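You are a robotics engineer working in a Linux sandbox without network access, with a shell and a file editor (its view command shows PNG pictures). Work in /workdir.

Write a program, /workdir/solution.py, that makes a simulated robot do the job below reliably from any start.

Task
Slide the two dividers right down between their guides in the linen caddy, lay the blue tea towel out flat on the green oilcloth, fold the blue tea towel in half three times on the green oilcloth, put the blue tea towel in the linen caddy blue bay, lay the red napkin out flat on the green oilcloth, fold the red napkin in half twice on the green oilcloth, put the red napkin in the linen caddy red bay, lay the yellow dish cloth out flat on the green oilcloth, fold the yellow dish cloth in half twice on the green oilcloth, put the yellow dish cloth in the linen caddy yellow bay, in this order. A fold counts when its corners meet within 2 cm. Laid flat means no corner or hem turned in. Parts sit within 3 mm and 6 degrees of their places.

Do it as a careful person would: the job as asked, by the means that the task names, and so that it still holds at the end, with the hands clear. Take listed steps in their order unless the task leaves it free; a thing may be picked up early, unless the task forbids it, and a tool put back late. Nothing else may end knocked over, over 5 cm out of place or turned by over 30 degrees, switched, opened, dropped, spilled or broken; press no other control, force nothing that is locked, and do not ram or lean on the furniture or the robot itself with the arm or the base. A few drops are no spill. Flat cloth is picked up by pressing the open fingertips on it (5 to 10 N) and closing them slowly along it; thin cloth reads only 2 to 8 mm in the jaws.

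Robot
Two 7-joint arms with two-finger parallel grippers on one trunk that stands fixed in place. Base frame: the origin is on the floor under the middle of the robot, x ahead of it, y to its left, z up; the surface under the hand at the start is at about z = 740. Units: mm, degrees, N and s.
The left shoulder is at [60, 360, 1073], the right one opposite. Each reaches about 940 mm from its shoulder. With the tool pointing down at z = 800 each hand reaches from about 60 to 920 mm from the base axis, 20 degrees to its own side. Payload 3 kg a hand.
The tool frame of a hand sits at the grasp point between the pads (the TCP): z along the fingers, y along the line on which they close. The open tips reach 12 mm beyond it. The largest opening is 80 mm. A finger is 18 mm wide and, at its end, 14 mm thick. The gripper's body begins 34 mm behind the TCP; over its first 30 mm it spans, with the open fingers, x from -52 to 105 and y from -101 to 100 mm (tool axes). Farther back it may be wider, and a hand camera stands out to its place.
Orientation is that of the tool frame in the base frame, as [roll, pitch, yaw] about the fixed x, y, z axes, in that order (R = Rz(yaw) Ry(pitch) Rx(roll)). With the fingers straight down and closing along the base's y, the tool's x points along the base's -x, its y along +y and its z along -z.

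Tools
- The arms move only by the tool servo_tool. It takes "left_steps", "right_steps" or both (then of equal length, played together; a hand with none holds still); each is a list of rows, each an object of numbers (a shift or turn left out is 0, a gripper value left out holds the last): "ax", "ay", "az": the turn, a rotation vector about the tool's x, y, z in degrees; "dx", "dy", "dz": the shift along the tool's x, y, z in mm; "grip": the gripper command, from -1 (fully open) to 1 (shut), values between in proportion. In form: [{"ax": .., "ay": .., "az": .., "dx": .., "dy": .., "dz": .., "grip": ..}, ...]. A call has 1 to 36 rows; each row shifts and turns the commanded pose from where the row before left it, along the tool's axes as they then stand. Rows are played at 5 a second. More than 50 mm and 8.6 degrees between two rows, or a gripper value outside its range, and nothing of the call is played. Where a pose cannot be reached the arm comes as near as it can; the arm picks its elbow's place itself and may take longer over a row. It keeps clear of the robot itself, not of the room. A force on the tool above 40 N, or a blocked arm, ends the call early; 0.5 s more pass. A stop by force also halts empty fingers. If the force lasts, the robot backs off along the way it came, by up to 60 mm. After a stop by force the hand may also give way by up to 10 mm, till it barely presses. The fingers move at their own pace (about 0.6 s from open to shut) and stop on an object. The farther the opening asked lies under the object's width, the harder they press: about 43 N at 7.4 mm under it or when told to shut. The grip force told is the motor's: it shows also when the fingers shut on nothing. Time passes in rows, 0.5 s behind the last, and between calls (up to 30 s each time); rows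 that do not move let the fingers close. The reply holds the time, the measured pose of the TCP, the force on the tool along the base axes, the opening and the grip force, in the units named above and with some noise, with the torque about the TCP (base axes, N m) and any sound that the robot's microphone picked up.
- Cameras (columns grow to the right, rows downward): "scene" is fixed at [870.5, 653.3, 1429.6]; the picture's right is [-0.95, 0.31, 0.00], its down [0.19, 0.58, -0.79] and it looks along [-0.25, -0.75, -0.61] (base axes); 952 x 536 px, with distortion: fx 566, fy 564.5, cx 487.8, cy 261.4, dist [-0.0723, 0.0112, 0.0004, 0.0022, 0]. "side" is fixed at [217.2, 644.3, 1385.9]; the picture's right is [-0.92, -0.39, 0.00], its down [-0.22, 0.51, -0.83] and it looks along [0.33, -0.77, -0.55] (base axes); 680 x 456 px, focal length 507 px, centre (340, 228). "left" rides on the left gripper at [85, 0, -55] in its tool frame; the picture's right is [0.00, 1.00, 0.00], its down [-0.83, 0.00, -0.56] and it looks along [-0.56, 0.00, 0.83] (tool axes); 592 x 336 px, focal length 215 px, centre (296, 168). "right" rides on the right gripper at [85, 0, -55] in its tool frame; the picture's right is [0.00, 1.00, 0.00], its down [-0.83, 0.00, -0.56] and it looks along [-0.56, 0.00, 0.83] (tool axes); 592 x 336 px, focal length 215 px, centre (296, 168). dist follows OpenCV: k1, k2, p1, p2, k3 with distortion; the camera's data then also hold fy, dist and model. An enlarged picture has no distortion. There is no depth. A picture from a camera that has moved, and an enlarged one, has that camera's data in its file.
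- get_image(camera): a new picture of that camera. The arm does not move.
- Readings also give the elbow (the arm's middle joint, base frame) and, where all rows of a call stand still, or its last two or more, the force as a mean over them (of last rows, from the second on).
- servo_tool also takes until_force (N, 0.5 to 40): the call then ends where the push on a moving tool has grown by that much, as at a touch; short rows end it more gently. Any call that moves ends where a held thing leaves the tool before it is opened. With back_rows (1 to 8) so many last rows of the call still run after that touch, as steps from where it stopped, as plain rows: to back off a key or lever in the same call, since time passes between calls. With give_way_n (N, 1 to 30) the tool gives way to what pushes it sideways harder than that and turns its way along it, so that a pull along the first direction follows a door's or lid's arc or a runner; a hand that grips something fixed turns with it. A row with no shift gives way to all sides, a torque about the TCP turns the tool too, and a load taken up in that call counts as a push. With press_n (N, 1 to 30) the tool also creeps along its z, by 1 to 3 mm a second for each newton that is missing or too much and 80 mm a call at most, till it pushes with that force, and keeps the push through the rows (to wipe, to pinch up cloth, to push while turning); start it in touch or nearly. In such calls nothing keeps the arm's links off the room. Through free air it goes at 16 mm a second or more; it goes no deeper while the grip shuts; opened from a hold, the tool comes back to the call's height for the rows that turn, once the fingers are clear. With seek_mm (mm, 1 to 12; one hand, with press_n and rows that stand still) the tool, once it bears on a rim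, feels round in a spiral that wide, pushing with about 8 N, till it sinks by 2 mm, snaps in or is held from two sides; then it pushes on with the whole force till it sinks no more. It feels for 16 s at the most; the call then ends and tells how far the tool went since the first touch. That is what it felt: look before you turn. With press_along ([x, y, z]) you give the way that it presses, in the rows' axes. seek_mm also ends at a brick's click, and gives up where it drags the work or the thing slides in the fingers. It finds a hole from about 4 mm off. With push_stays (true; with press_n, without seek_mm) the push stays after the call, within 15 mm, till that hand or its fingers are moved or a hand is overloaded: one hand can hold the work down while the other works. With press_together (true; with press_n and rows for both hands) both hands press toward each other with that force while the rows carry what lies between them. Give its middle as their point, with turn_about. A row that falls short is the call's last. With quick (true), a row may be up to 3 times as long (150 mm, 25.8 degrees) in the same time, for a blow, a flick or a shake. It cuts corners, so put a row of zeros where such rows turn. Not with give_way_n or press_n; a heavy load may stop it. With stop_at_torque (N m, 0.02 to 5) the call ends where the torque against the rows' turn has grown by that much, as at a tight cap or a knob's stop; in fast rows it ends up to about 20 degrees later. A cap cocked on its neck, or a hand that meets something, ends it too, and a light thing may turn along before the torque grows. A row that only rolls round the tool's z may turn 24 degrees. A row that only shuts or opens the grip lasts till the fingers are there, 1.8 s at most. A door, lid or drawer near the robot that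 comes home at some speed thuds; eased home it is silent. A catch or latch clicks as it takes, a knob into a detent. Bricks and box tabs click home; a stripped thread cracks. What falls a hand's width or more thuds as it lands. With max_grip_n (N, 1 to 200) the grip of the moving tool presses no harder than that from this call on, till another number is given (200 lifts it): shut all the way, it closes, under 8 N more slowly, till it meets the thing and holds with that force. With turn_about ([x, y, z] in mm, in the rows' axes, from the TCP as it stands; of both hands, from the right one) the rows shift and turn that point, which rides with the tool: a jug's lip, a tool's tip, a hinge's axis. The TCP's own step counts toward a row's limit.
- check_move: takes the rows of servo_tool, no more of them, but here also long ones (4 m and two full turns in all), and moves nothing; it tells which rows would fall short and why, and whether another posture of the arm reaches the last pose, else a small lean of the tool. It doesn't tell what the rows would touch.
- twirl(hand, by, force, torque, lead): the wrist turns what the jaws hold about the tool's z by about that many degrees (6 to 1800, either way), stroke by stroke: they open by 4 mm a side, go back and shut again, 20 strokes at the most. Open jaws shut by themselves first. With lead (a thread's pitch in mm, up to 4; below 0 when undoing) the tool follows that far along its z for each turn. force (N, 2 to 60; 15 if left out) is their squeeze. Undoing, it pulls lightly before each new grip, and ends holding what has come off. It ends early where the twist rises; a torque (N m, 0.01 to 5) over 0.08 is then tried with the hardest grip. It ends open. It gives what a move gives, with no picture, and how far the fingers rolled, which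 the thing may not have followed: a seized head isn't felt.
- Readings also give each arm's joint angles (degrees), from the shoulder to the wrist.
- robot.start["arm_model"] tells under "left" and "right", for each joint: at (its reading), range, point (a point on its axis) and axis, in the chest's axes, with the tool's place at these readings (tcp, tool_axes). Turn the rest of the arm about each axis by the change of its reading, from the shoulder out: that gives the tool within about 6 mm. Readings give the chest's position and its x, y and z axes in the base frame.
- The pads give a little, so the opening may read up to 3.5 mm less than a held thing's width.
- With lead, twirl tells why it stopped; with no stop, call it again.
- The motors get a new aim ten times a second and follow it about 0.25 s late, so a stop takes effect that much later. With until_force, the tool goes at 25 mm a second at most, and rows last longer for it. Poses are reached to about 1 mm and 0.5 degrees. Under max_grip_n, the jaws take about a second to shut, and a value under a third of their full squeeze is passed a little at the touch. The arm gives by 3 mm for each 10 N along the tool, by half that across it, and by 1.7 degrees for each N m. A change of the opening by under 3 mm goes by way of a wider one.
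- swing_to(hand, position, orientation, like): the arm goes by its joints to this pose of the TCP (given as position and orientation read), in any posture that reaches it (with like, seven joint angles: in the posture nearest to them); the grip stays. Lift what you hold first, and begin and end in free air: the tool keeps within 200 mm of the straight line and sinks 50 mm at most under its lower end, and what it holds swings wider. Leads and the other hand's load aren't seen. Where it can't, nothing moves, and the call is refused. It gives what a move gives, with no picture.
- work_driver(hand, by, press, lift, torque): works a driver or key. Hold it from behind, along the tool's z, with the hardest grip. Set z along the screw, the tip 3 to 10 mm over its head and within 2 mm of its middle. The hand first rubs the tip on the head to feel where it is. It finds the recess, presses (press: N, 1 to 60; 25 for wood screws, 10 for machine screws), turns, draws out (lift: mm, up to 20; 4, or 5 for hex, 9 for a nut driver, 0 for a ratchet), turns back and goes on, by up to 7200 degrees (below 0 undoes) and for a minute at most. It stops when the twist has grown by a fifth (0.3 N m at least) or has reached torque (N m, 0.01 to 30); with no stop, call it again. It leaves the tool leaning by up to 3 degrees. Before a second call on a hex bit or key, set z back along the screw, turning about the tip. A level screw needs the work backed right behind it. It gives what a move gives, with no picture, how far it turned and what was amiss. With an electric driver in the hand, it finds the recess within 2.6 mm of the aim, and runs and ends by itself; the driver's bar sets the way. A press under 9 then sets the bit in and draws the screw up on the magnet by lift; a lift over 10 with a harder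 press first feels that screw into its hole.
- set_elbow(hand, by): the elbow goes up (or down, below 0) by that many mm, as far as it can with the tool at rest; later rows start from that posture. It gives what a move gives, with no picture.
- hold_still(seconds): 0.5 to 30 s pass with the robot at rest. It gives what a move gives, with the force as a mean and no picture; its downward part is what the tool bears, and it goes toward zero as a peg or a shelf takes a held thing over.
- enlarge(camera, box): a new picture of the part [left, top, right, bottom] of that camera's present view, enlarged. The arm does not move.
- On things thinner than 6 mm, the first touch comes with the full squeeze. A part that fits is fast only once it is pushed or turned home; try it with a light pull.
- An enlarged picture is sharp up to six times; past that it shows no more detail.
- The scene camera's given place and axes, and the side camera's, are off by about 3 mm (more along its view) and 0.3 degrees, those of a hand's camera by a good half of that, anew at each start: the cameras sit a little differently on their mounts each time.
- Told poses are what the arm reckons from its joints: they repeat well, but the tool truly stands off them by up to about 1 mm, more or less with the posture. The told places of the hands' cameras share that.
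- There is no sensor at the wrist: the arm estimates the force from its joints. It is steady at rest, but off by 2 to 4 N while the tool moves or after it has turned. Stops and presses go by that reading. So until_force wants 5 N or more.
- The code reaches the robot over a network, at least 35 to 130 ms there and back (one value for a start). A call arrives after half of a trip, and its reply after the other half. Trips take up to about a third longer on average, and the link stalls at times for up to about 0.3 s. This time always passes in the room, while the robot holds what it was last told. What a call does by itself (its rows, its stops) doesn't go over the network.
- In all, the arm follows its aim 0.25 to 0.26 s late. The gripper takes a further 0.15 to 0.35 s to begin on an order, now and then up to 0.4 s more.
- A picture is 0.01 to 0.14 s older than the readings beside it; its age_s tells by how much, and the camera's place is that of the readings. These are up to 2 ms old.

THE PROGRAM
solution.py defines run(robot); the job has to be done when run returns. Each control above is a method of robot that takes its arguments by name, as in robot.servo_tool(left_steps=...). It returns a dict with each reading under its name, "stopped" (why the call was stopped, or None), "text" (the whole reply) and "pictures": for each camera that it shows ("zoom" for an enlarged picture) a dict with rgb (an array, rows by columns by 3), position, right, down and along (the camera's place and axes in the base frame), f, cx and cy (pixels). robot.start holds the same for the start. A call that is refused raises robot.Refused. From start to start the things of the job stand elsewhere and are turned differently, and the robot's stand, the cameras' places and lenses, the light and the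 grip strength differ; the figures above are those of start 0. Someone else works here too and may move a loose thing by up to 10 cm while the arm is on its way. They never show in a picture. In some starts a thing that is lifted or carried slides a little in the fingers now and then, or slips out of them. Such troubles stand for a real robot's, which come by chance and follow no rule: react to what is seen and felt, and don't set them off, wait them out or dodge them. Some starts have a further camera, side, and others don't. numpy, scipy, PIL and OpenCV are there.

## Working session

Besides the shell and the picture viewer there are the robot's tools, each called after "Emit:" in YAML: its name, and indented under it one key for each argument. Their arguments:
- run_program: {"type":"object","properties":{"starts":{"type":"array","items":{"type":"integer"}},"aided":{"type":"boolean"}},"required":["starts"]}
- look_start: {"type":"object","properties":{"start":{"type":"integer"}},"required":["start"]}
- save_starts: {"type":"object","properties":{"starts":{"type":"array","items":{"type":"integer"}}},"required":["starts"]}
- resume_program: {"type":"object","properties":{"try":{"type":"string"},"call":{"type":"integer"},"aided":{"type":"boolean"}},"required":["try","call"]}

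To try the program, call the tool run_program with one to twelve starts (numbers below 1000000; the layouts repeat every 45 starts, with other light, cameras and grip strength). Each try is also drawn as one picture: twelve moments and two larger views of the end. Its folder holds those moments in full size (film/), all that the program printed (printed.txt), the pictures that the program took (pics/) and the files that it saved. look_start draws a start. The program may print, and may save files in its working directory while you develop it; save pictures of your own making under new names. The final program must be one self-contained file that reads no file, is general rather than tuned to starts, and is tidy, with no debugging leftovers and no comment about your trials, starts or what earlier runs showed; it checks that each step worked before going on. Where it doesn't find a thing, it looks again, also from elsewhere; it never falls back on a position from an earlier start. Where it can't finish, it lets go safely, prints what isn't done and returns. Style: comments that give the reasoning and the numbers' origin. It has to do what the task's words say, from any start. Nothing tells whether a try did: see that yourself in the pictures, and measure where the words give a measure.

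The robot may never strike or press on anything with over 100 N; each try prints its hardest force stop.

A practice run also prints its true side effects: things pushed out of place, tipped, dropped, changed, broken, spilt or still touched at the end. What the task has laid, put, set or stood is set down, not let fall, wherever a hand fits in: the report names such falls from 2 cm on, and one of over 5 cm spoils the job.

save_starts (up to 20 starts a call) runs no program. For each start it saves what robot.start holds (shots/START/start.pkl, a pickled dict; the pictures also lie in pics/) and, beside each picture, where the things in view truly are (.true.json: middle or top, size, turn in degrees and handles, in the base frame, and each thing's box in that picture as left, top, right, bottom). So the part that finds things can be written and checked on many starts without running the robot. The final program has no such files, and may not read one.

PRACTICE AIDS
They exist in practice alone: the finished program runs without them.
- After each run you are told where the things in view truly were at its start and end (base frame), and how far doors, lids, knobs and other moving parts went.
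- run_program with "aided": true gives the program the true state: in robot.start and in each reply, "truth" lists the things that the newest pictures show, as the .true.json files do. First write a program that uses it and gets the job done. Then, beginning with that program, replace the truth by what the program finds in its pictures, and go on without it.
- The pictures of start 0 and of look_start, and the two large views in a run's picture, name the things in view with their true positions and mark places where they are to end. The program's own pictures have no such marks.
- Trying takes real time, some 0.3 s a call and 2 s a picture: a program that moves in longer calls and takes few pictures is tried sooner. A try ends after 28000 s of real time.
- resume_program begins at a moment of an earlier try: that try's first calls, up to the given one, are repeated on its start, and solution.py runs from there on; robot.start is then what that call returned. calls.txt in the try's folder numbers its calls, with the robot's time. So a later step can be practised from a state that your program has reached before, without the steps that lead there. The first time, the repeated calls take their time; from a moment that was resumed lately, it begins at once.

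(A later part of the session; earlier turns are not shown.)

Emit:
run_program:
  starts: [90,91,93,94,95,97,99,103,108,109,117,119]
  aided: true

```text
start 90: the program ran to its end; ended at 1352 s after 844 calls; force stops 2, the hardest at 47 N; side effects: none; picture: runs/074_start90/film.png
truly, at the start (base frame, mm): divider middle [848.0, -209.0, 769.0], turned 127.0 degrees; divider middle [888.0, -179.0, 769.0], turned 127.0 degrees; blue tea towel middle [556.0, -70.0, 759.0], its own corners [[541.0, -189.0, 742.0], [501.0, -84.0, 741.0], [529.0, 46.0, 741.0], [687.0, -107.0, 746.0]], 26% lying open; green oilcloth top [571.0, -90.0, 740.0], turned 90.0 degrees; linen caddy blue bay top [476.0, -445.0, 746.0], turned 90.0 degrees; red napkin middle [502.0, 258.0, 763.0], its own corners [[526.0, 204.0, 741.0], [572.0, 306.0, 763.0], [511.0, 393.0, 741.0], [426.0, 203.0, 741.0]], 31% lying open; linen caddy red bay top [814.0, -445.0, 746.0], turned 90.0 degrees; yellow dish cloth middle [747.0, 242.0, 756.0], its own corners [[845.0, 228.0, 749.0], [793.0, 272.0, 741.0], [667.0, 241.0, 741.0], [727.0, 133.0, 741.0]], 26% lying open; linen caddy yellow bay top [636.0, -445.0, 746.0], turned 90.0 degrees; linen caddy middle [654.0, -445.0, 762.0], turned -90.0 degrees; green baguette pizza middle [566.0, 461.0, 761.0], turned 88.0 degrees; serving board middle [566.0, 495.0, 746.0], turned 90.0 degrees
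truly, at the end (base frame, mm): divider middle [552.0, -446.0, 769.0], turned 90.0 degrees; divider middle [719.0, -445.0, 769.0], turned 90.0 degrees; blue tea towel middle [489.0, -440.0, 757.0], its own corners [[430.0, -372.0, 748.0], [430.0, -377.0, 747.0], [446.0, -376.0, 772.0], [445.0, -379.0, 767.0]], 14% lying open; green oilcloth top [571.0, -90.0, 740.0], turned 90.0 degrees; linen caddy blue bay top [476.0, -445.0, 746.0], turned 90.0 degrees; red napkin middle [813.0, -433.0, 751.0], its own corners [[736.0, -376.0, 762.0], [737.0, -393.0, 750.0], [733.0, -387.0, 747.0], [752.0, -391.0, 772.0]], 25% lying open; linen caddy red bay top [814.0, -445.0, 746.0], turned 90.0 degrees; yellow dish cloth middle [520.0, -141.0, 757.0], its own corners [[512.0, -105.0, 742.0], [476.0, -245.0, 745.0], [581.0, -219.0, 742.0], [471.0, -191.0, 741.0]], 34% lying open; linen caddy yellow bay top [636.0, -445.0, 746.0], turned 90.0 degrees; linen caddy middle [654.0, -445.0, 762.0], turned -90.0 degrees; divider stand middle [848.0, -211.0, 750.0], turned 129.0 degrees
truly, parts that move: pizza box inner wall turns from 90 (shut) to 0 (open) degrees: -0 at the start, -0 to -0 on the way, -0 at the end; pizza box wall top turns from 90 (shut) to 0 (open) degrees: -0 at the start, -0 to -0 on the way, -0 at the end; pizza box left front ear turns from 90 (shut) to 0 (open) degrees: -0 at the start, -0 to -0 on the way, -0 at the end; pizza box right front ear turns from 90 (shut) to 0 (open) degrees: -0 at the start, -0 to -0 on the way, -0 at the end

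start 91: the program ran to its end; ended at 1352 s after 801 calls; force stops 2, the hardest at 40 N; side effects: blue towel is still touched; picture: runs/074_start91/film.png
truly, at the start (base frame, mm): divider middle [740.0, -96.0, 769.0], turned 77.0 degrees; divider middle [789.0, -107.0, 769.0], turned 77.0 degrees; blue tea towel middle [516.0, -36.0, 760.0], its own corners [[488.0, -154.0, 744.0], [455.0, -51.0, 741.0], [514.0, 72.0, 741.0], [659.0, -30.0, 743.0]], 26% lying open; green oilcloth top [521.0, -40.0, 740.0], turned 90.0 degrees; linen caddy blue bay top [426.0, -395.0, 746.0], turned 90.0 degrees; red napkin middle [456.0, 312.0, 760.0], its own corners [[453.0, 243.0, 741.0], [533.0, 317.0, 744.0], [490.0, 445.0, 748.0], [356.0, 273.0, 741.0]], 29% lying open; linen caddy red bay top [764.0, -395.0, 746.0], turned 90.0 degrees; yellow dish cloth middle [699.0, 274.0, 757.0], its own corners [[794.0, 269.0, 749.0], [731.0, 305.0, 741.0], [692.0, 256.0, 784.0], [683.0, 179.0, 741.0]], 24% lying open; linen caddy yellow bay top [586.0, -395.0, 746.0], turned 90.0 degrees; divider stand middle [765.0, -102.0, 750.0], turned 77.0 degrees; linen caddy middle [604.0, -395.0, 762.0], turned -90.0 degrees; green baguette pizza middle [516.0, 511.0, 761.0], turned 88.0 degrees; serving board middle [516.0, 545.0, 746.0], turned 90.0 degrees; red baguette pizza middle [516.0, 579.0, 761.0], turned 93.0 degrees
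truly, at the end (base frame, mm): divider middle [501.0, -402.0, 769.0], turned 89.0 degrees; divider middle [670.0, -404.0, 769.0], turned 89.0 degrees; blue tea towel middle [500.0, -42.0, 742.0], its own corners [[349.0, -244.0, 748.0], [394.0, 129.0, 741.0], [649.0, 160.0, 741.0], [641.0, -251.0, 745.0]], 96% lying open; green oilcloth top [521.0, -40.0, 740.0], turned 90.0 degrees; linen caddy blue bay top [426.0, -401.0, 746.0], turned 89.0 degrees; red napkin middle [456.0, 312.0, 760.0], its own corners [[453.0, 243.0, 741.0], [533.0, 317.0, 744.0], [490.0, 445.0, 748.0], [356.0, 273.0, 741.0]], 29% lying open; linen caddy red bay top [764.0, -405.0, 746.0], turned 89.0 degrees; yellow dish cloth middle [705.0, 304.0, 755.0], its own corners [[795.0, 272.0, 749.0], [741.0, 322.0, 741.0], [699.0, 291.0, 777.0], [668.0, 219.0, 741.0]], 23% lying open; linen caddy yellow bay top [586.0, -403.0, 746.0], turned 89.0 degrees; linen caddy middle [604.0, -403.0, 762.0], turned -91.0 degrees; green baguette pizza middle [516.0, 511.0, 761.0], turned 88.0 degrees; divider stand middle [760.0, -101.0, 750.0], turned 77.0 degrees; serving board middle [516.0, 545.0, 746.0], turned 90.0 degrees
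truly, parts that move: pizza box inner wall turns from 90 (shut) to 0 (open) degrees: -0 at the start, -0 to -0 on the way, -0 at the end

start 93: the program ran to its end; ended at 1196 s after 761 calls; force stops 0; side effects: none; picture: runs/074_start93/film.png
truly, at the start (base frame, mm): divider middle [853.0, -146.0, 769.0], turned 83.0 degrees; divider middle [902.0, -152.0, 769.0], turned 83.0 degrees; blue tea towel middle [644.0, -101.0, 758.0], its own corners [[604.0, -214.0, 742.0], [602.0, -99.0, 741.0], [692.0, -20.0, 741.0], [787.0, -167.0, 742.0]], 27% lying open; green oilcloth top [571.0, -90.0, 740.0], turned 90.0 degrees; linen caddy blue bay top [476.0, -445.0, 746.0], turned 90.0 degrees; red napkin middle [509.0, 199.0, 759.0], its own corners [[517.0, 115.0, 741.0], [598.0, 196.0, 768.0], [541.0, 328.0, 752.0], [432.0, 155.0, 741.0]], 28% lying open; linen caddy red bay top [814.0, -445.0, 746.0], turned 90.0 degrees; yellow dish cloth middle [739.0, 265.0, 754.0], its own corners [[854.0, 272.0, 753.0], [804.0, 287.0, 741.0], [624.0, 312.0, 741.0], [703.0, 159.0, 742.0]], 37% lying open; linen caddy yellow bay top [636.0, -445.0, 746.0], turned 90.0 degrees; linen caddy middle [654.0, -445.0, 762.0], turned -90.0 degrees; green baguette pizza middle [566.0, 461.0, 761.0], turned 88.0 degrees
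truly, at the end (base frame, mm): divider middle [555.0, -454.0, 769.0], turned 89.0 degrees; divider middle [723.0, -458.0, 769.0], turned 89.0 degrees; blue tea towel middle [484.0, -451.0, 756.0], its own corners [[453.0, -386.0, 765.0], [450.0, -383.0, 762.0], [425.0, -384.0, 753.0], [426.0, -386.0, 747.0]], 14% lying open; green oilcloth top [571.0, -90.0, 740.0], turned 90.0 degrees; linen caddy blue bay top [478.0, -453.0, 746.0], turned 89.0 degrees; red napkin middle [826.0, -434.0, 758.0], its own corners [[753.0, -395.0, 747.0], [753.0, -390.0, 750.0], [750.0, -395.0, 751.0], [749.0, -397.0, 756.0]], 19% lying open; linen caddy red bay top [816.0, -460.0, 746.0], turned 89.0 degrees; yellow dish cloth middle [640.0, -454.0, 750.0], its own corners [[579.0, -395.0, 748.0], [578.0, -397.0, 747.0], [583.0, -397.0, 761.0], [587.0, -393.0, 762.0]], 27% lying open; linen caddy yellow bay top [638.0, -456.0, 746.0], turned 89.0 degrees; linen caddy middle [656.0, -457.0, 762.0], turned -91.0 degrees; divider stand middle [848.0, -145.0, 750.0], turned 83.0 degrees
truly, parts that move: pizza box inner wall turns from 90 (shut) to 0 (open) degrees: -0 at the start, -0 to -0 on the way, -0 at the end; pizza box wall top turns from 90 (shut) to 0 (open) degrees: -0 at the start, -0 to -0 on the way, -0 at the end; pizza box right front ear turns from 90 (shut) to 0 (open) degrees: -0 at the start, -0 to -0 on the way, -0 at the end

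start 94: the program ran to its end; ended at 1350 s after 810 calls; force stops 11, the hardest at 40 N; side effects: yellow cloth is still touched; picture: runs/074_start94/film.png
truly, at the start (base frame, mm): divider middle [743.0, -165.0, 769.0], turned 114.0 degrees; divider middle [789.0, -145.0, 769.0], turned 114.0 degrees; blue tea towel middle [569.0, -84.0, 761.0], its own corners [[561.0, -205.0, 741.0], [514.0, -83.0, 741.0], [604.0, 4.0, 741.0], [689.0, -117.0, 742.0]], 23% lying open; green oilcloth top [521.0, -140.0, 740.0], turned 90.0 degrees; linen caddy blue bay top [426.0, -495.0, 746.0], turned 90.0 degrees; red napkin middle [435.0, 176.0, 759.0], its own corners [[459.0, 105.0, 741.0], [505.0, 221.0, 761.0], [427.0, 322.0, 741.0], [324.0, 135.0, 741.0]], 35% lying open; linen caddy red bay top [764.0, -495.0, 746.0], turned 90.0 degrees; yellow dish cloth middle [651.0, 212.0, 754.0], its own corners [[757.0, 233.0, 749.0], [696.0, 262.0, 741.0], [529.0, 198.0, 741.0], [681.0, 102.0, 742.0]], 37% lying open; linen caddy yellow bay top [586.0, -495.0, 746.0], turned 90.0 degrees; linen caddy middle [604.0, -495.0, 762.0], turned -90.0 degrees; green baguette pizza middle [516.0, 411.0, 761.0], turned 88.0 degrees
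truly, at the end (base frame, mm): divider middle [501.0, -502.0, 769.0], turned 92.0 degrees; divider middle [669.0, -497.0, 769.0], turned 92.0 degrees; blue tea towel middle [429.0, -498.0, 753.0], its own corners [[366.0, -433.0, 751.0], [367.0, -435.0, 747.0], [373.0, -439.0, 771.0], [376.0, -432.0, 765.0]], 15% lying open; green oilcloth top [521.0, -140.0, 740.0], turned 90.0 degrees; linen caddy blue bay top [425.0, -505.0, 746.0], turned 92.0 degrees; red napkin middle [765.0, -485.0, 749.0], its own corners [[691.0, -427.0, 754.0], [685.0, -425.0, 747.0], [687.0, -424.0, 747.0], [694.0, -419.0, 753.0]], 26% lying open; linen caddy red bay top [763.0, -494.0, 746.0], turned 92.0 degrees; yellow dish cloth middle [480.0, -135.0, 744.0], its own corners [[540.0, -75.0, 743.0], [541.0, -74.0, 741.0], [533.0, -75.0, 750.0], [540.0, -79.0, 748.0]], 28% lying open; linen caddy yellow bay top [585.0, -500.0, 746.0], turned 92.0 degrees; divider stand middle [771.0, -153.0, 750.0], turned 117.0 degrees; linen caddy middle [603.0, -499.0, 762.0], turned -88.0 degrees; green baguette pizza middle [516.0, 411.0, 761.0], turned 88.0 degrees; serving board middle [516.0, 445.0, 746.0], turned 90.0 degrees; red baguette pizza middle [516.0, 479.0, 761.0], turned 93.0 degrees
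truly, parts that move: pizza box inner wall turns from 90 (shut) to 0 (open) degrees: -0 at the start, -0 to -0 on the way, -0 at the end

start 95: the program ran to its end; ended at 1198 s after 741 calls; force stops 2, the hardest at 40 N; side effects: none; picture: runs/074_start95/film.png
truly, at the start (base frame, mm): divider middle [773.0, -162.0, 769.0], turned 78.0 degrees; divider middle [822.0, -172.0, 769.0], turned 78.0 degrees; blue tea towel middle [561.0, -103.0, 760.0], its own corners [[574.0, -227.0, 741.0], [502.0, -130.0, 741.0], [575.0, -14.0, 744.0], [609.0, -113.0, 772.0]], 25% lying open; green oilcloth top [521.0, -140.0, 740.0], turned 90.0 degrees; linen caddy blue bay top [426.0, -495.0, 746.0], turned 90.0 degrees; red napkin middle [439.0, 174.0, 757.0], its own corners [[445.0, 111.0, 741.0], [516.0, 203.0, 767.0], [466.0, 299.0, 741.0], [353.0, 126.0, 741.0]], 31% lying open; linen caddy red bay top [764.0, -495.0, 746.0], turned 90.0 degrees; yellow dish cloth middle [704.0, 177.0, 757.0], its own corners [[808.0, 184.0, 760.0], [748.0, 206.0, 743.0], [706.0, 157.0, 781.0], [686.0, 58.0, 753.0]], 26% lying open; linen caddy yellow bay top [586.0, -495.0, 746.0], turned 90.0 degrees; linen caddy middle [604.0, -495.0, 762.0], turned -90.0 degrees; green baguette pizza middle [516.0, 411.0, 761.0], turned 88.0 degrees; divider stand middle [798.0, -167.0, 750.0], turned 78.0 degrees
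truly, at the end (base frame, mm): divider middle [502.0, -495.0, 769.0], turned 90.0 degrees; divider middle [670.0, -494.0, 769.0], turned 90.0 degrees; blue tea towel middle [428.0, -489.0, 755.0], its own corners [[366.0, -429.0, 747.0], [372.0, -432.0, 753.0], [370.0, -419.0, 757.0], [370.0, -429.0, 757.0]], 14% lying open; green oilcloth top [521.0, -140.0, 740.0], turned 90.0 degrees; linen caddy blue bay top [426.0, -495.0, 746.0], turned 90.0 degrees; red napkin middle [768.0, -481.0, 753.0], its own corners [[693.0, -435.0, 748.0], [700.0, -415.0, 747.0], [707.0, -418.0, 755.0], [690.0, -438.0, 747.0]], 25% lying open; linen caddy red bay top [764.0, -495.0, 746.0], turned 90.0 degrees; yellow dish cloth middle [579.0, -488.0, 750.0], its own corners [[515.0, -441.0, 755.0], [519.0, -431.0, 753.0], [515.0, -431.0, 749.0], [515.0, -430.0, 747.0]], 27% lying open; linen caddy yellow bay top [586.0, -495.0, 746.0], turned 90.0 degrees; linen caddy middle [604.0, -495.0, 762.0], turned -90.0 degrees; divider stand middle [798.0, -167.0, 750.0], turned 78.0 degrees
truly, parts that move: pizza box inner wall turns from 90 (shut) to 0 (open) degrees: -0 at the start, -0 to -0 on the way, -0 at the end; pizza box wall top turns from 90 (shut) to 0 (open) degrees: -0 at the start, -0 to -0 on the way, -0 at the end; pizza box front wall turns from 90 (shut) to 0 (open) degrees: -0 at the start, -0 to -0 on the way, -0 at the end

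start 97: the program ran to its end; ended at 1351 s after 836 calls; force stops 7, the hardest at 40 N; side effects: yellow cloth is still touched; picture: runs/074_start97/film.png
truly, at the start (base frame, mm): divider middle [754.0, -278.0, 769.0], turned 95.0 degrees; divider middle [803.0, -273.0, 769.0], turned 95.0 degrees; blue tea towel middle [555.0, -158.0, 759.0], its own corners [[504.0, -269.0, 742.0], [502.0, -147.0, 741.0], [591.0, -59.0, 741.0], [684.0, -224.0, 743.0]], 27% lying open; green oilcloth top [521.0, -140.0, 740.0], turned 90.0 degrees; linen caddy blue bay top [426.0, -495.0, 746.0], turned 90.0 degrees; red napkin middle [439.0, 152.0, 757.0], its own corners [[453.0, 68.0, 741.0], [496.0, 188.0, 764.0], [456.0, 297.0, 753.0], [383.0, 146.0, 741.0]], 37% lying open; linen caddy red bay top [764.0, -495.0, 746.0], turned 90.0 degrees; yellow dish cloth middle [690.0, 189.0, 755.0], its own corners [[800.0, 207.0, 742.0], [734.0, 235.0, 741.0], [589.0, 221.0, 741.0], [705.0, 71.0, 742.0]], 38% lying open; linen caddy yellow bay top [586.0, -495.0, 746.0], turned 90.0 degrees; linen caddy middle [604.0, -495.0, 762.0], turned -90.0 degrees; green baguette pizza middle [516.0, 411.0, 761.0], turned 88.0 degrees; divider stand middle [779.0, -275.0, 750.0], turned 95.0 degrees; serving board middle [516.0, 445.0, 746.0], turned 90.0 degrees; red baguette pizza middle [516.0, 479.0, 761.0], turned 93.0 degrees
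truly, at the end (base frame, mm): divider middle [502.0, -494.0, 769.0], turned 90.0 degrees; divider middle [671.0, -494.0, 769.0], turned 90.0 degrees; blue tea towel middle [430.0, -493.0, 756.0], its own corners [[362.0, -428.0, 747.0], [365.0, -433.0, 749.0], [394.0, -415.0, 773.0], [390.0, -426.0, 770.0]], 16% lying open; green oilcloth top [521.0, -140.0, 740.0], turned 90.0 degrees; linen caddy blue bay top [426.0, -495.0, 746.0], turned 90.0 degrees; red napkin middle [768.0, -492.0, 749.0], its own corners [[692.0, -420.0, 751.0], [692.0, -421.0, 747.0], [700.0, -432.0, 752.0], [701.0, -427.0, 752.0]], 27% lying open; linen caddy red bay top [764.0, -495.0, 746.0], turned 90.0 degrees; yellow dish cloth middle [641.0, -492.0, 904.0], its own corners [[651.0, -446.0, 975.0], [647.0, -441.0, 962.0], [629.0, -430.0, 959.0], [625.0, -434.0, 955.0]], 10% lying open; linen caddy yellow bay top [586.0, -495.0, 746.0], turned 90.0 degrees; linen caddy middle [604.0, -495.0, 762.0], turned -90.0 degrees; divider stand middle [776.0, -276.0, 750.0], turned 94.0 degrees; green baguette pizza middle [516.0, 411.0, 761.0], turned 88.0 degrees; serving board middle [516.0, 445.0, 746.0], turned 90.0 degrees; red baguette pizza middle [516.0, 479.0, 761.0], turned 93.0 degrees
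truly, parts that move: pizza box inner wall turns from 90 (shut) to 0 (open) degrees: -0 at the start, -0 to -0 on the way, -0 at the end

start 99: the program ran to its end; ended at 836 s after 502 calls; force stops 4, the hardest at 40 N; side effects: none; picture: runs/074_start99/film.png
truly, at the start (base frame, mm): divider middle [699.0, -87.0, 769.0], turned 103.0 degrees; divider middle [748.0, -76.0, 769.0], turned 103.0 degrees; blue tea towel middle [489.0, -73.0, 759.0], its own corners [[477.0, -210.0, 745.0], [439.0, -93.0, 741.0], [520.0, 7.0, 741.0], [627.0, -60.0, 743.0]], 29% lying open; green oilcloth top [471.0, -90.0, 740.0], turned 90.0 degrees; linen caddy blue bay top [376.0, -445.0, 746.0], turned 90.0 degrees; red napkin middle [377.0, 263.0, 755.0], its own corners [[400.0, 200.0, 741.0], [473.0, 283.0, 765.0], [408.0, 399.0, 741.0], [295.0, 246.0, 741.0]], 36% lying open; linen caddy red bay top [714.0, -445.0, 746.0], turned 90.0 degrees; yellow dish cloth middle [666.0, 287.0, 755.0], its own corners [[764.0, 316.0, 745.0], [707.0, 322.0, 742.0], [661.0, 270.0, 775.0], [684.0, 181.0, 742.0]], 28% lying open; linen caddy yellow bay top [536.0, -445.0, 746.0], turned 90.0 degrees; linen caddy middle [554.0, -445.0, 762.0], turned -90.0 degrees; divider stand middle [724.0, -81.0, 750.0], turned 103.0 degrees; green baguette pizza middle [466.0, 461.0, 761.0], turned 88.0 degrees
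truly, at the end (base frame, mm): divider middle [452.0, -445.0, 769.0], turned 90.0 degrees; divider middle [621.0, -445.0, 769.0], turned 90.0 degrees; blue tea towel middle [461.0, -91.0, 750.0], its own corners [[531.0, -50.0, 741.0], [517.0, -39.0, 747.0], [535.0, -48.0, 765.0], [510.0, -51.0, 771.0]], 13% lying open; green oilcloth top [471.0, -90.0, 740.0], turned 90.0 degrees; linen caddy blue bay top [376.0, -445.0, 746.0], turned 90.0 degrees; red napkin middle [377.0, 263.0, 755.0], its own corners [[400.0, 200.0, 741.0], [473.0, 283.0, 765.0], [408.0, 399.0, 741.0], [295.0, 246.0, 741.0]], 36% lying open; linen caddy red bay top [714.0, -445.0, 746.0], turned 90.0 degrees; yellow dish cloth middle [666.0, 287.0, 755.0], its own corners [[764.0, 316.0, 745.0], [707.0, 322.0, 742.0], [661.0, 270.0, 775.0], [684.0, 181.0, 742.0]], 28% lying open; linen caddy yellow bay top [536.0, -445.0, 746.0], turned 90.0 degrees; linen caddy middle [554.0, -445.0, 762.0], turned -90.0 degrees; divider stand middle [725.0, -81.0, 750.0], turned 105.0 degrees

start 103: the program ran to its end; ended at 767 s after 475 calls; force stops 0; side effects: none; picture: runs/074_start103/film.png
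truly, at the start (base frame, mm): divider middle [835.0, -134.0, 769.0], turned 124.0 degrees; divider middle [876.0, -106.0, 769.0], turned 124.0 degrees; blue tea towel middle [589.0, -53.0, 760.0], its own corners [[556.0, -169.0, 749.0], [537.0, -52.0, 741.0], [592.0, 57.0, 741.0], [714.0, -97.0, 741.0]], 24% lying open; green oilcloth top [571.0, -40.0, 740.0], turned 90.0 degrees; linen caddy blue bay top [476.0, -395.0, 746.0], turned 90.0 degrees; red napkin middle [487.0, 274.0, 756.0], its own corners [[493.0, 250.0, 741.0], [565.0, 301.0, 765.0], [496.0, 413.0, 741.0], [383.0, 241.0, 743.0]], 33% lying open; linen caddy red bay top [814.0, -395.0, 746.0], turned 90.0 degrees; yellow dish cloth middle [754.0, 322.0, 752.0], its own corners [[857.0, 346.0, 748.0], [797.0, 359.0, 741.0], [709.0, 242.0, 741.0], [768.0, 218.0, 742.0]], 33% lying open; linen caddy yellow bay top [636.0, -395.0, 746.0], turned 90.0 degrees; green baguette pizza middle [566.0, 511.0, 761.0], turned 88.0 degrees; linen caddy middle [654.0, -395.0, 762.0], turned -90.0 degrees; serving board middle [566.0, 545.0, 746.0], turned 90.0 degrees; red baguette pizza middle [566.0, 579.0, 761.0], turned 93.0 degrees
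truly, at the end (base frame, mm): divider middle [552.0, -401.0, 769.0], turned 89.0 degrees; divider middle [720.0, -404.0, 769.0], turned 89.0 degrees; blue tea towel middle [532.0, -42.0, 742.0], its own corners [[382.0, -244.0, 744.0], [405.0, 146.0, 741.0], [679.0, 164.0, 741.0], [667.0, -241.0, 751.0]], 99% lying open; green oilcloth top [571.0, -40.0, 740.0], turned 90.0 degrees; linen caddy blue bay top [476.0, -400.0, 746.0], turned 89.0 degrees; red napkin middle [487.0, 275.0, 756.0], its own corners [[494.0, 250.0, 741.0], [565.0, 303.0, 766.0], [496.0, 413.0, 741.0], [383.0, 240.0, 742.0]], 33% lying open; linen caddy red bay top [814.0, -404.0, 746.0], turned 89.0 degrees; yellow dish cloth middle [754.0, 322.0, 752.0], its own corners [[857.0, 346.0, 748.0], [797.0, 359.0, 741.0], [709.0, 242.0, 741.0], [768.0, 218.0, 742.0]], 33% lying open; linen caddy yellow bay top [636.0, -402.0, 746.0], turned 89.0 degrees; linen caddy middle [654.0, -402.0, 762.0], turned -91.0 degrees; divider stand middle [835.0, -132.0, 750.0], turned 125.0 degrees

start 108: the program ran to its end; ended at 1352 s after 865 calls; force stops 6, the hardest at 40 N; side effects: red napkin is still touched; picture: runs/074_start108/film.png
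truly, at the start (base frame, mm): divider middle [790.0, -209.0, 769.0], turned 109.0 degrees; divider middle [837.0, -192.0, 769.0], turned 109.0 degrees; blue tea towel middle [558.0, -111.0, 761.0], its own corners [[556.0, -229.0, 741.0], [511.0, -116.0, 741.0], [598.0, -30.0, 741.0], [635.0, -138.0, 744.0]], 25% lying open; green oilcloth top [521.0, -90.0, 740.0], turned 90.0 degrees; linen caddy blue bay top [426.0, -445.0, 746.0], turned 90.0 degrees; red napkin middle [446.0, 200.0, 756.0], its own corners [[467.0, 144.0, 741.0], [534.0, 221.0, 761.0], [441.0, 349.0, 741.0], [328.0, 179.0, 741.0]], 38% lying open; linen caddy red bay top [764.0, -445.0, 746.0], turned 90.0 degrees; yellow dish cloth middle [703.0, 219.0, 751.0], its own corners [[820.0, 209.0, 745.0], [760.0, 244.0, 741.0], [632.0, 171.0, 741.0], [693.0, 112.0, 742.0]], 37% lying open; linen caddy yellow bay top [586.0, -445.0, 746.0], turned 90.0 degrees; linen caddy middle [604.0, -445.0, 762.0], turned -90.0 degrees; green baguette pizza middle [516.0, 461.0, 761.0], turned 88.0 degrees; divider stand middle [814.0, -200.0, 750.0], turned 109.0 degrees; serving board middle [516.0, 495.0, 746.0], turned 90.0 degrees
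truly, at the end (base frame, mm): divider middle [502.0, -445.0, 769.0], turned 90.0 degrees; divider middle [671.0, -445.0, 769.0], turned 90.0 degrees; blue tea towel middle [433.0, -443.0, 758.0], its own corners [[376.0, -402.0, 749.0], [399.0, -379.0, 747.0], [394.0, -365.0, 764.0], [390.0, -367.0, 760.0]], 13% lying open; green oilcloth top [521.0, -90.0, 740.0], turned 90.0 degrees; linen caddy blue bay top [426.0, -445.0, 746.0], turned 90.0 degrees; red napkin middle [488.0, -139.0, 822.0], its own corners [[639.0, -149.0, 761.0], [626.0, -137.0, 764.0], [338.0, -128.0, 756.0], [348.0, -133.0, 755.0]], 10% lying open; linen caddy red bay top [764.0, -445.0, 746.0], turned 90.0 degrees; yellow dish cloth middle [586.0, -442.0, 750.0], its own corners [[527.0, -393.0, 755.0], [520.0, -385.0, 747.0], [519.0, -384.0, 749.0], [528.0, -385.0, 750.0]], 27% lying open; linen caddy yellow bay top [586.0, -445.0, 746.0], turned 90.0 degrees; divider stand middle [811.0, -203.0, 750.0], turned 110.0 degrees; linen caddy middle [604.0, -445.0, 762.0], turned -90.0 degrees
truly, parts that move: pizza box inner wall turns from 90 (shut) to 0 (open) degrees: -0 at the start, -0 to -0 on the way, -0 at the end; pizza box wall top turns from 90 (shut) to 0 (open) degrees: -0 at the start, -0 to -0 on the way, -0 at the end; pizza box front wall turns from 90 (shut) to 0 (open) degrees: -0 at the start, -0 to -0 on the way, -0 at the end

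start 109: the program ran to its end; ended at 1206 s after 749 calls; force stops 5, the hardest at 40 N; side effects: blue towel on the floor; picture: runs/074_start109/film.png
truly, at the start (base frame, mm): divider middle [684.0, -87.0, 769.0], turned 99.0 degrees; divider middle [734.0, -79.0, 769.0], turned 99.0 degrees; blue tea towel middle [523.0, -88.0, 759.0], its own corners [[474.0, -194.0, 748.0], [471.0, -88.0, 741.0], [552.0, 15.0, 741.0], [643.0, -144.0, 742.0]], 25% lying open; green oilcloth top [471.0, -90.0, 740.0], turned 90.0 degrees; linen caddy blue bay top [376.0, -445.0, 746.0], turned 90.0 degrees; red napkin middle [401.0, 230.0, 757.0], its own corners [[410.0, 134.0, 741.0], [483.0, 245.0, 763.0], [446.0, 299.0, 746.0], [313.0, 168.0, 741.0]], 30% lying open; linen caddy red bay top [714.0, -445.0, 746.0], turned 90.0 degrees; yellow dish cloth middle [655.0, 229.0, 753.0], its own corners [[741.0, 278.0, 749.0], [691.0, 281.0, 742.0], [563.0, 177.0, 741.0], [698.0, 125.0, 742.0]], 32% lying open; linen caddy yellow bay top [536.0, -445.0, 746.0], turned 90.0 degrees; linen caddy middle [554.0, -445.0, 762.0], turned -90.0 degrees; divider stand middle [709.0, -83.0, 750.0], turned 99.0 degrees; green baguette pizza middle [466.0, 461.0, 761.0], turned 88.0 degrees; serving board middle [466.0, 495.0, 746.0], turned 90.0 degrees
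truly, at the end (base frame, mm): divider middle [452.0, -444.0, 769.0], turned 90.0 degrees; divider middle [619.0, -445.0, 769.0], turned 90.0 degrees; blue tea towel middle [236.0, 114.0, 35.0], its own corners [[203.0, 196.0, 8.0], [185.0, 26.0, 51.0], [265.0, 152.0, 1.0], [295.0, 301.0, 15.0]], 32% lying open; green oilcloth top [471.0, -90.0, 740.0], turned 90.0 degrees; linen caddy blue bay top [376.0, -445.0, 746.0], turned 90.0 degrees; red napkin middle [401.0, 253.0, 756.0], its own corners [[416.0, 166.0, 741.0], [505.0, 299.0, 741.0], [432.0, 320.0, 744.0], [325.0, 160.0, 741.0]], 33% lying open; linen caddy red bay top [714.0, -445.0, 746.0], turned 90.0 degrees; yellow dish cloth middle [654.0, 249.0, 753.0], its own corners [[742.0, 289.0, 749.0], [692.0, 292.0, 741.0], [558.0, 178.0, 741.0], [698.0, 170.0, 742.0]], 30% lying open; linen caddy yellow bay top [536.0, -445.0, 746.0], turned 90.0 degrees; linen caddy middle [554.0, -445.0, 762.0], turned -90.0 degrees; divider stand middle [711.0, -83.0, 750.0], turned 101.0 degrees
truly, parts that move: pizza box inner wall turns from 90 (shut) to 0 (open) degrees: -0 at the start, -0 to -0 on the way, -0 at the end

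start 117: the program ran to its end; ended at 1351 s after 837 calls; force stops 4, the hardest at 40 N; side effects: red napkin is still touched; picture: runs/074_start117/film.png
truly, at the start (base frame, mm): divider middle [797.0, -247.0, 769.0], turned 68.0 degrees; divider middle [844.0, -265.0, 769.0], turned 68.0 degrees; blue tea towel middle [515.0, -111.0, 761.0], its own corners [[477.0, -211.0, 747.0], [477.0, -111.0, 741.0], [505.0, -13.0, 741.0], [603.0, -208.0, 743.0]], 22% lying open; green oilcloth top [521.0, -140.0, 740.0], turned 90.0 degrees; linen caddy blue bay top [426.0, -495.0, 746.0], turned 90.0 degrees; red napkin middle [450.0, 225.0, 757.0], its own corners [[459.0, 177.0, 741.0], [540.0, 241.0, 756.0], [474.0, 364.0, 741.0], [346.0, 191.0, 741.0]], 34% lying open; linen caddy red bay top [764.0, -495.0, 746.0], turned 90.0 degrees; yellow dish cloth middle [719.0, 204.0, 755.0], its own corners [[819.0, 237.0, 752.0], [763.0, 243.0, 741.0], [719.0, 162.0, 767.0], [717.0, 86.0, 747.0]], 28% lying open; linen caddy yellow bay top [586.0, -495.0, 746.0], turned 90.0 degrees; linen caddy middle [604.0, -495.0, 762.0], turned -90.0 degrees; green baguette pizza middle [516.0, 411.0, 761.0], turned 88.0 degrees; divider stand middle [820.0, -256.0, 750.0], turned 68.0 degrees
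truly, at the end (base frame, mm): divider middle [502.0, -495.0, 769.0], turned 90.0 degrees; divider middle [670.0, -494.0, 769.0], turned 90.0 degrees; blue tea towel middle [428.0, -492.0, 754.0], its own corners [[374.0, -428.0, 753.0], [373.0, -427.0, 752.0], [372.0, -429.0, 761.0], [384.0, -418.0, 753.0]], 15% lying open; green oilcloth top [521.0, -140.0, 740.0], turned 90.0 degrees; linen caddy blue bay top [426.0, -495.0, 746.0], turned 90.0 degrees; red napkin middle [478.0, -177.0, 752.0], its own corners [[566.0, -67.0, 746.0], [494.0, -73.0, 762.0], [424.0, -134.0, 754.0], [464.0, -242.0, 742.0]], 35% lying open; linen caddy red bay top [764.0, -495.0, 746.0], turned 90.0 degrees; yellow dish cloth middle [581.0, -492.0, 750.0], its own corners [[528.0, -432.0, 750.0], [526.0, -435.0, 753.0], [515.0, -435.0, 747.0], [516.0, -433.0, 748.0]], 28% lying open; linen caddy yellow bay top [586.0, -495.0, 746.0], turned 90.0 degrees; linen caddy middle [604.0, -495.0, 762.0], turned -90.0 degrees; divider stand middle [824.0, -257.0, 750.0], turned 69.0 degrees
truly, parts that move: pizza box inner wall turns from 90 (shut) to 0 (open) degrees: -0 at the start, -0 to -0 on the way, -0 at the end; pizza box wall top turns from 90 (shut) to 0 (open) degrees: -0 at the start, -0 to -0 on the way, -0 at the end; pizza box front wall turns from 90 (shut) to 0 (open) degrees: -0 at the start, -0 to -0 on the way, -0 at the end

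start 119: the program ran to its end; ended at 1352 s after 783 calls; force stops 2, the hardest at 40 N; side effects: none; picture: runs/074_start119/film.png
truly, at the start (base frame, mm): divider middle [785.0, -145.0, 769.0], turned 73.0 degrees; divider middle [833.0, -160.0, 769.0], turned 73.0 degrees; blue tea towel middle [555.0, -49.0, 762.0], its own corners [[526.0, -179.0, 745.0], [508.0, -65.0, 741.0], [589.0, 26.0, 741.0], [626.0, -114.0, 752.0]], 26% lying open; green oilcloth top [521.0, -40.0, 740.0], turned 90.0 degrees; linen caddy blue bay top [426.0, -395.0, 746.0], turned 90.0 degrees; red napkin middle [455.0, 229.0, 756.0], its own corners [[463.0, 180.0, 741.0], [545.0, 257.0, 764.0], [454.0, 359.0, 741.0], [348.0, 197.0, 741.0]], 32% lying open; linen caddy red bay top [764.0, -395.0, 746.0], turned 90.0 degrees; yellow dish cloth middle [705.0, 264.0, 754.0], its own corners [[817.0, 304.0, 746.0], [759.0, 303.0, 741.0], [567.0, 241.0, 741.0], [720.0, 151.0, 742.0]], 41% lying open; linen caddy yellow bay top [586.0, -395.0, 746.0], turned 90.0 degrees; linen caddy middle [604.0, -395.0, 762.0], turned -90.0 degrees; divider stand middle [809.0, -152.0, 750.0], turned 73.0 degrees; green baguette pizza middle [516.0, 511.0, 761.0], turned 88.0 degrees
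truly, at the end (base frame, mm): divider middle [502.0, -395.0, 769.0], turned 90.0 degrees; divider middle [670.0, -394.0, 769.0], turned 90.0 degrees; blue tea towel middle [393.0, -43.0, 734.0], its own corners [[524.0, 165.0, 741.0], [532.0, -228.0, 741.0], [294.0, -254.0, 686.0], [304.0, 151.0, 667.0]], 80% lying open; green oilcloth top [521.0, -40.0, 740.0], turned 90.0 degrees; linen caddy blue bay top [426.0, -395.0, 746.0], turned 90.0 degrees; red napkin middle [454.0, 286.0, 754.0], its own corners [[465.0, 256.0, 741.0], [560.0, 303.0, 759.0], [423.0, 411.0, 741.0], [349.0, 229.0, 741.0]], 32% lying open; linen caddy red bay top [764.0, -395.0, 746.0], turned 90.0 degrees; yellow dish cloth middle [700.0, 295.0, 754.0], its own corners [[811.0, 291.0, 744.0], [759.0, 303.0, 741.0], [562.0, 285.0, 741.0], [711.0, 214.0, 742.0]], 35% lying open; linen caddy yellow bay top [586.0, -395.0, 746.0], turned 90.0 degrees; linen caddy middle [604.0, -395.0, 762.0], turned -90.0 degrees; divider stand middle [819.0, -156.0, 750.0], turned 73.0 degrees
truly, parts that move: pizza box inner wall turns from 90 (shut) to 0 (open) degrees: -0 at the start, -0 to -0 on the way, -0 at the end
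```

```bash
cd /workdir; python3 dev/an34.py 074 2>&1 | cut -c1-260 | head -70
```

```text
90 b 24 H24 d36 A-57 A+80 i88 A-69 i89 A+82 o99 m99 FLAT199s |M1:5 |M4:21 |S:17
90 r 29 31 d40 D+39 D+40 A+57 A-88 A+88 c88 c88 c88 w72 i100 o100 m100 w75 i101 b101 FLAT286s |M1:9 |M2:23 |S:22
90 y 26 14 d34 d49 D+41 D-33 D-63 D+89 A-68 i97 o96 c97 i98 c97 c98 w65 i101 b100 FLAT306s |M1:11 |M2:19 |S:15
91 b 26 H25 d28 d46 D+53 A-53 D+57 D-56 D+51 d27 d31 D+38 D-50 D+49 D-54 D-78 A+92 w75 i99 c99 FLAT477s |M1:11 |M4:13 |R aken by all its layers| 15 d17 d23 d23 d34 D-39 D+60 A-61 D+48 D+65 D+48 d28 D!26 D+30 D+34 D+34 d38 A-71 A-55 i86 m88 c97 i97 o95 w73 i100
93 b 24 H24 d34 A+70 A-81 i101 FLAT91s |M1:8 |M4:59 |R  towel came out uneven| b16 d31 D-55 D+70 D+61 A-91 A-80 i100 o92 A-78 i100 o99 FLAT405s |M1:6 |M4:25 |S:28
93 r 29 29 d53 D+67 A-79 i100 FLAT83s |M1:4 |M2:12 |S:8
93 y 34 30 d39 A!41 A-62 D+44 D+44 D+45 D+52 d35 d37 A-85 c92 w64 i98 o97 w69 i101 FLAT326s |M1:17 |M2:20 |S:10
94 b 23 H23 d28 D-53 D+66 D-51 A+80 A-80 i99 c99 c99 m98 FLAT231s |M1:1 |M4:16 |S:10
94 r 28 37 d51 D!49 A-66 A+92 o98 m98 FLAT132s |M1:4 |M2:10 |S:11
94 y 34 35 d41 A+49 A+42 A+39 A+44 D+52 d58 D+65 A-95 w67 i99 c99 FLAT315s |M1:2 |M2:17 |S:23 FLAT627s |M1:2 |M2:7
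95 b 25 H25 d25 d26 d!25 A-44 D+97 c99 FLAT161s |M1:6 |M4:10 |S:13
95 r 6 27 31 d36 D-33 D-54 A+101 FLAT122s |M1:1 |M2:14 |S:13 FLAT777s |M1:10 |M2:17 |S:26
95 y 25 21 d35 A-70 A+93 o99 FLAT95s |M1:2 |M2:15 |S:12 FLAT293s |M1:3 |M2:13 |S:11
97 b 26 H26 H26 d39 D+46 A!30 A-56 D+93 m94 w73 i98 FLAT198s |M1:8 |M4:18 |S:35
97 r 33 38 d38 D+40 D+41 A-45 D+47 d54 A+81 A-79 i101 FLAT237s |M1:3 |M2:15 |S:14
97 y 33 32 d42 A+48 A-62 A-62 A-58 A-62 A-60 d37 D-57 A+89 o87 A-73 i100 FLAT318s |M1:3 |M2:19 |S:15 FLAT581s |M1:6 |M2:21
99 b 28 D+59 A-61 D+98 m98 c101 m100 w75 i101 c101 w70 i101 c101 b101 A-78 i101 o101 b100 FLAT337s |R se is now measured one| M100 FLAT346s |R se is now measured one| M100 FLAT357s |R se is now measured one| M24 d26 d30 D!18 i28 d38 D+52 A-53 A-57 A+92 c92 c93
103 b 22 d30 D-64 A+99 m97 w75 i100 c100 c100 c100 w69 i100 b100 A+96 w75 i101 c100 c101 w70 i101 c101 b101 A+96 w74 i101 c100 w68 i101 c101 b100 d40 D!39 D!35 A-58 D+53 D+46 A-54 D-92 c92 w68 |X not be laid flat
108 b 24 H24 H24 d39 D-47 A+82 A-77 i100 FLAT135s |M1:4 |M4:11 |S:41
108 r 7 31 40 d35 D+37 A-38 D+51 A+50 D+43 D+43 A-87 w62 i96 m95 c95 c95 c95 o96 m97 w70 i100 b100 FLAT346s |M1:8 |M2:16 |S:10 FLAT1041s
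108 y 33 33 d70 A+93 o94 o94 w64 i101 m101 FLAT111s |M1:4 |M2:21 |S:17 FLAT262s |M1:3 |M2:11 |S:12
109 b 24 H24 H24 d36 A+53 D-92 c95 c94 c97 FLAT159s |M1:9 |M4:30 |R se is now measured one| 13 d22 d33 A-39 D!15 d32 D!21 d33 A!23 i28 D-61 A+83 A-80 i100 o97 b97 FLAT644s |R se is now measured one| M97 FLAT653s |R se is now measured one| M28 d32 D-53 i67 A-58
117 b 22 d35 D-55 A+96 m95 c97 m97 c96 m96 c96 b96 A-80 i101 FLAT219s |M1:2 |M4:9 |S:16
117 r 30 33 d48 D-57 A+100 FLAT86s |M1:10 |M2:9 |S:10
117 y 26 21 d44 A-95 o96 o98 FLAT83s |M1:1 |M2:18 |S:14 FLAT285s |M1:5 |M2:8 |S:13
119 b 25 H26 H26 d29 D+49 A-66 A+85 A-76 i95 w67 i100 m98 o94 c!95 w72 i99 c99 FLAT285s |M1:4 |M4:42 |R  towel came out uneven| b14 d29 D+34 D-34 D+85 A-76 i97 c97 c97 A+94 m98 c98 o97 w74 i99 FLAT635s |R se is now measured one| M24 i23 d32 D+40 D+47 A-85 A-68
```

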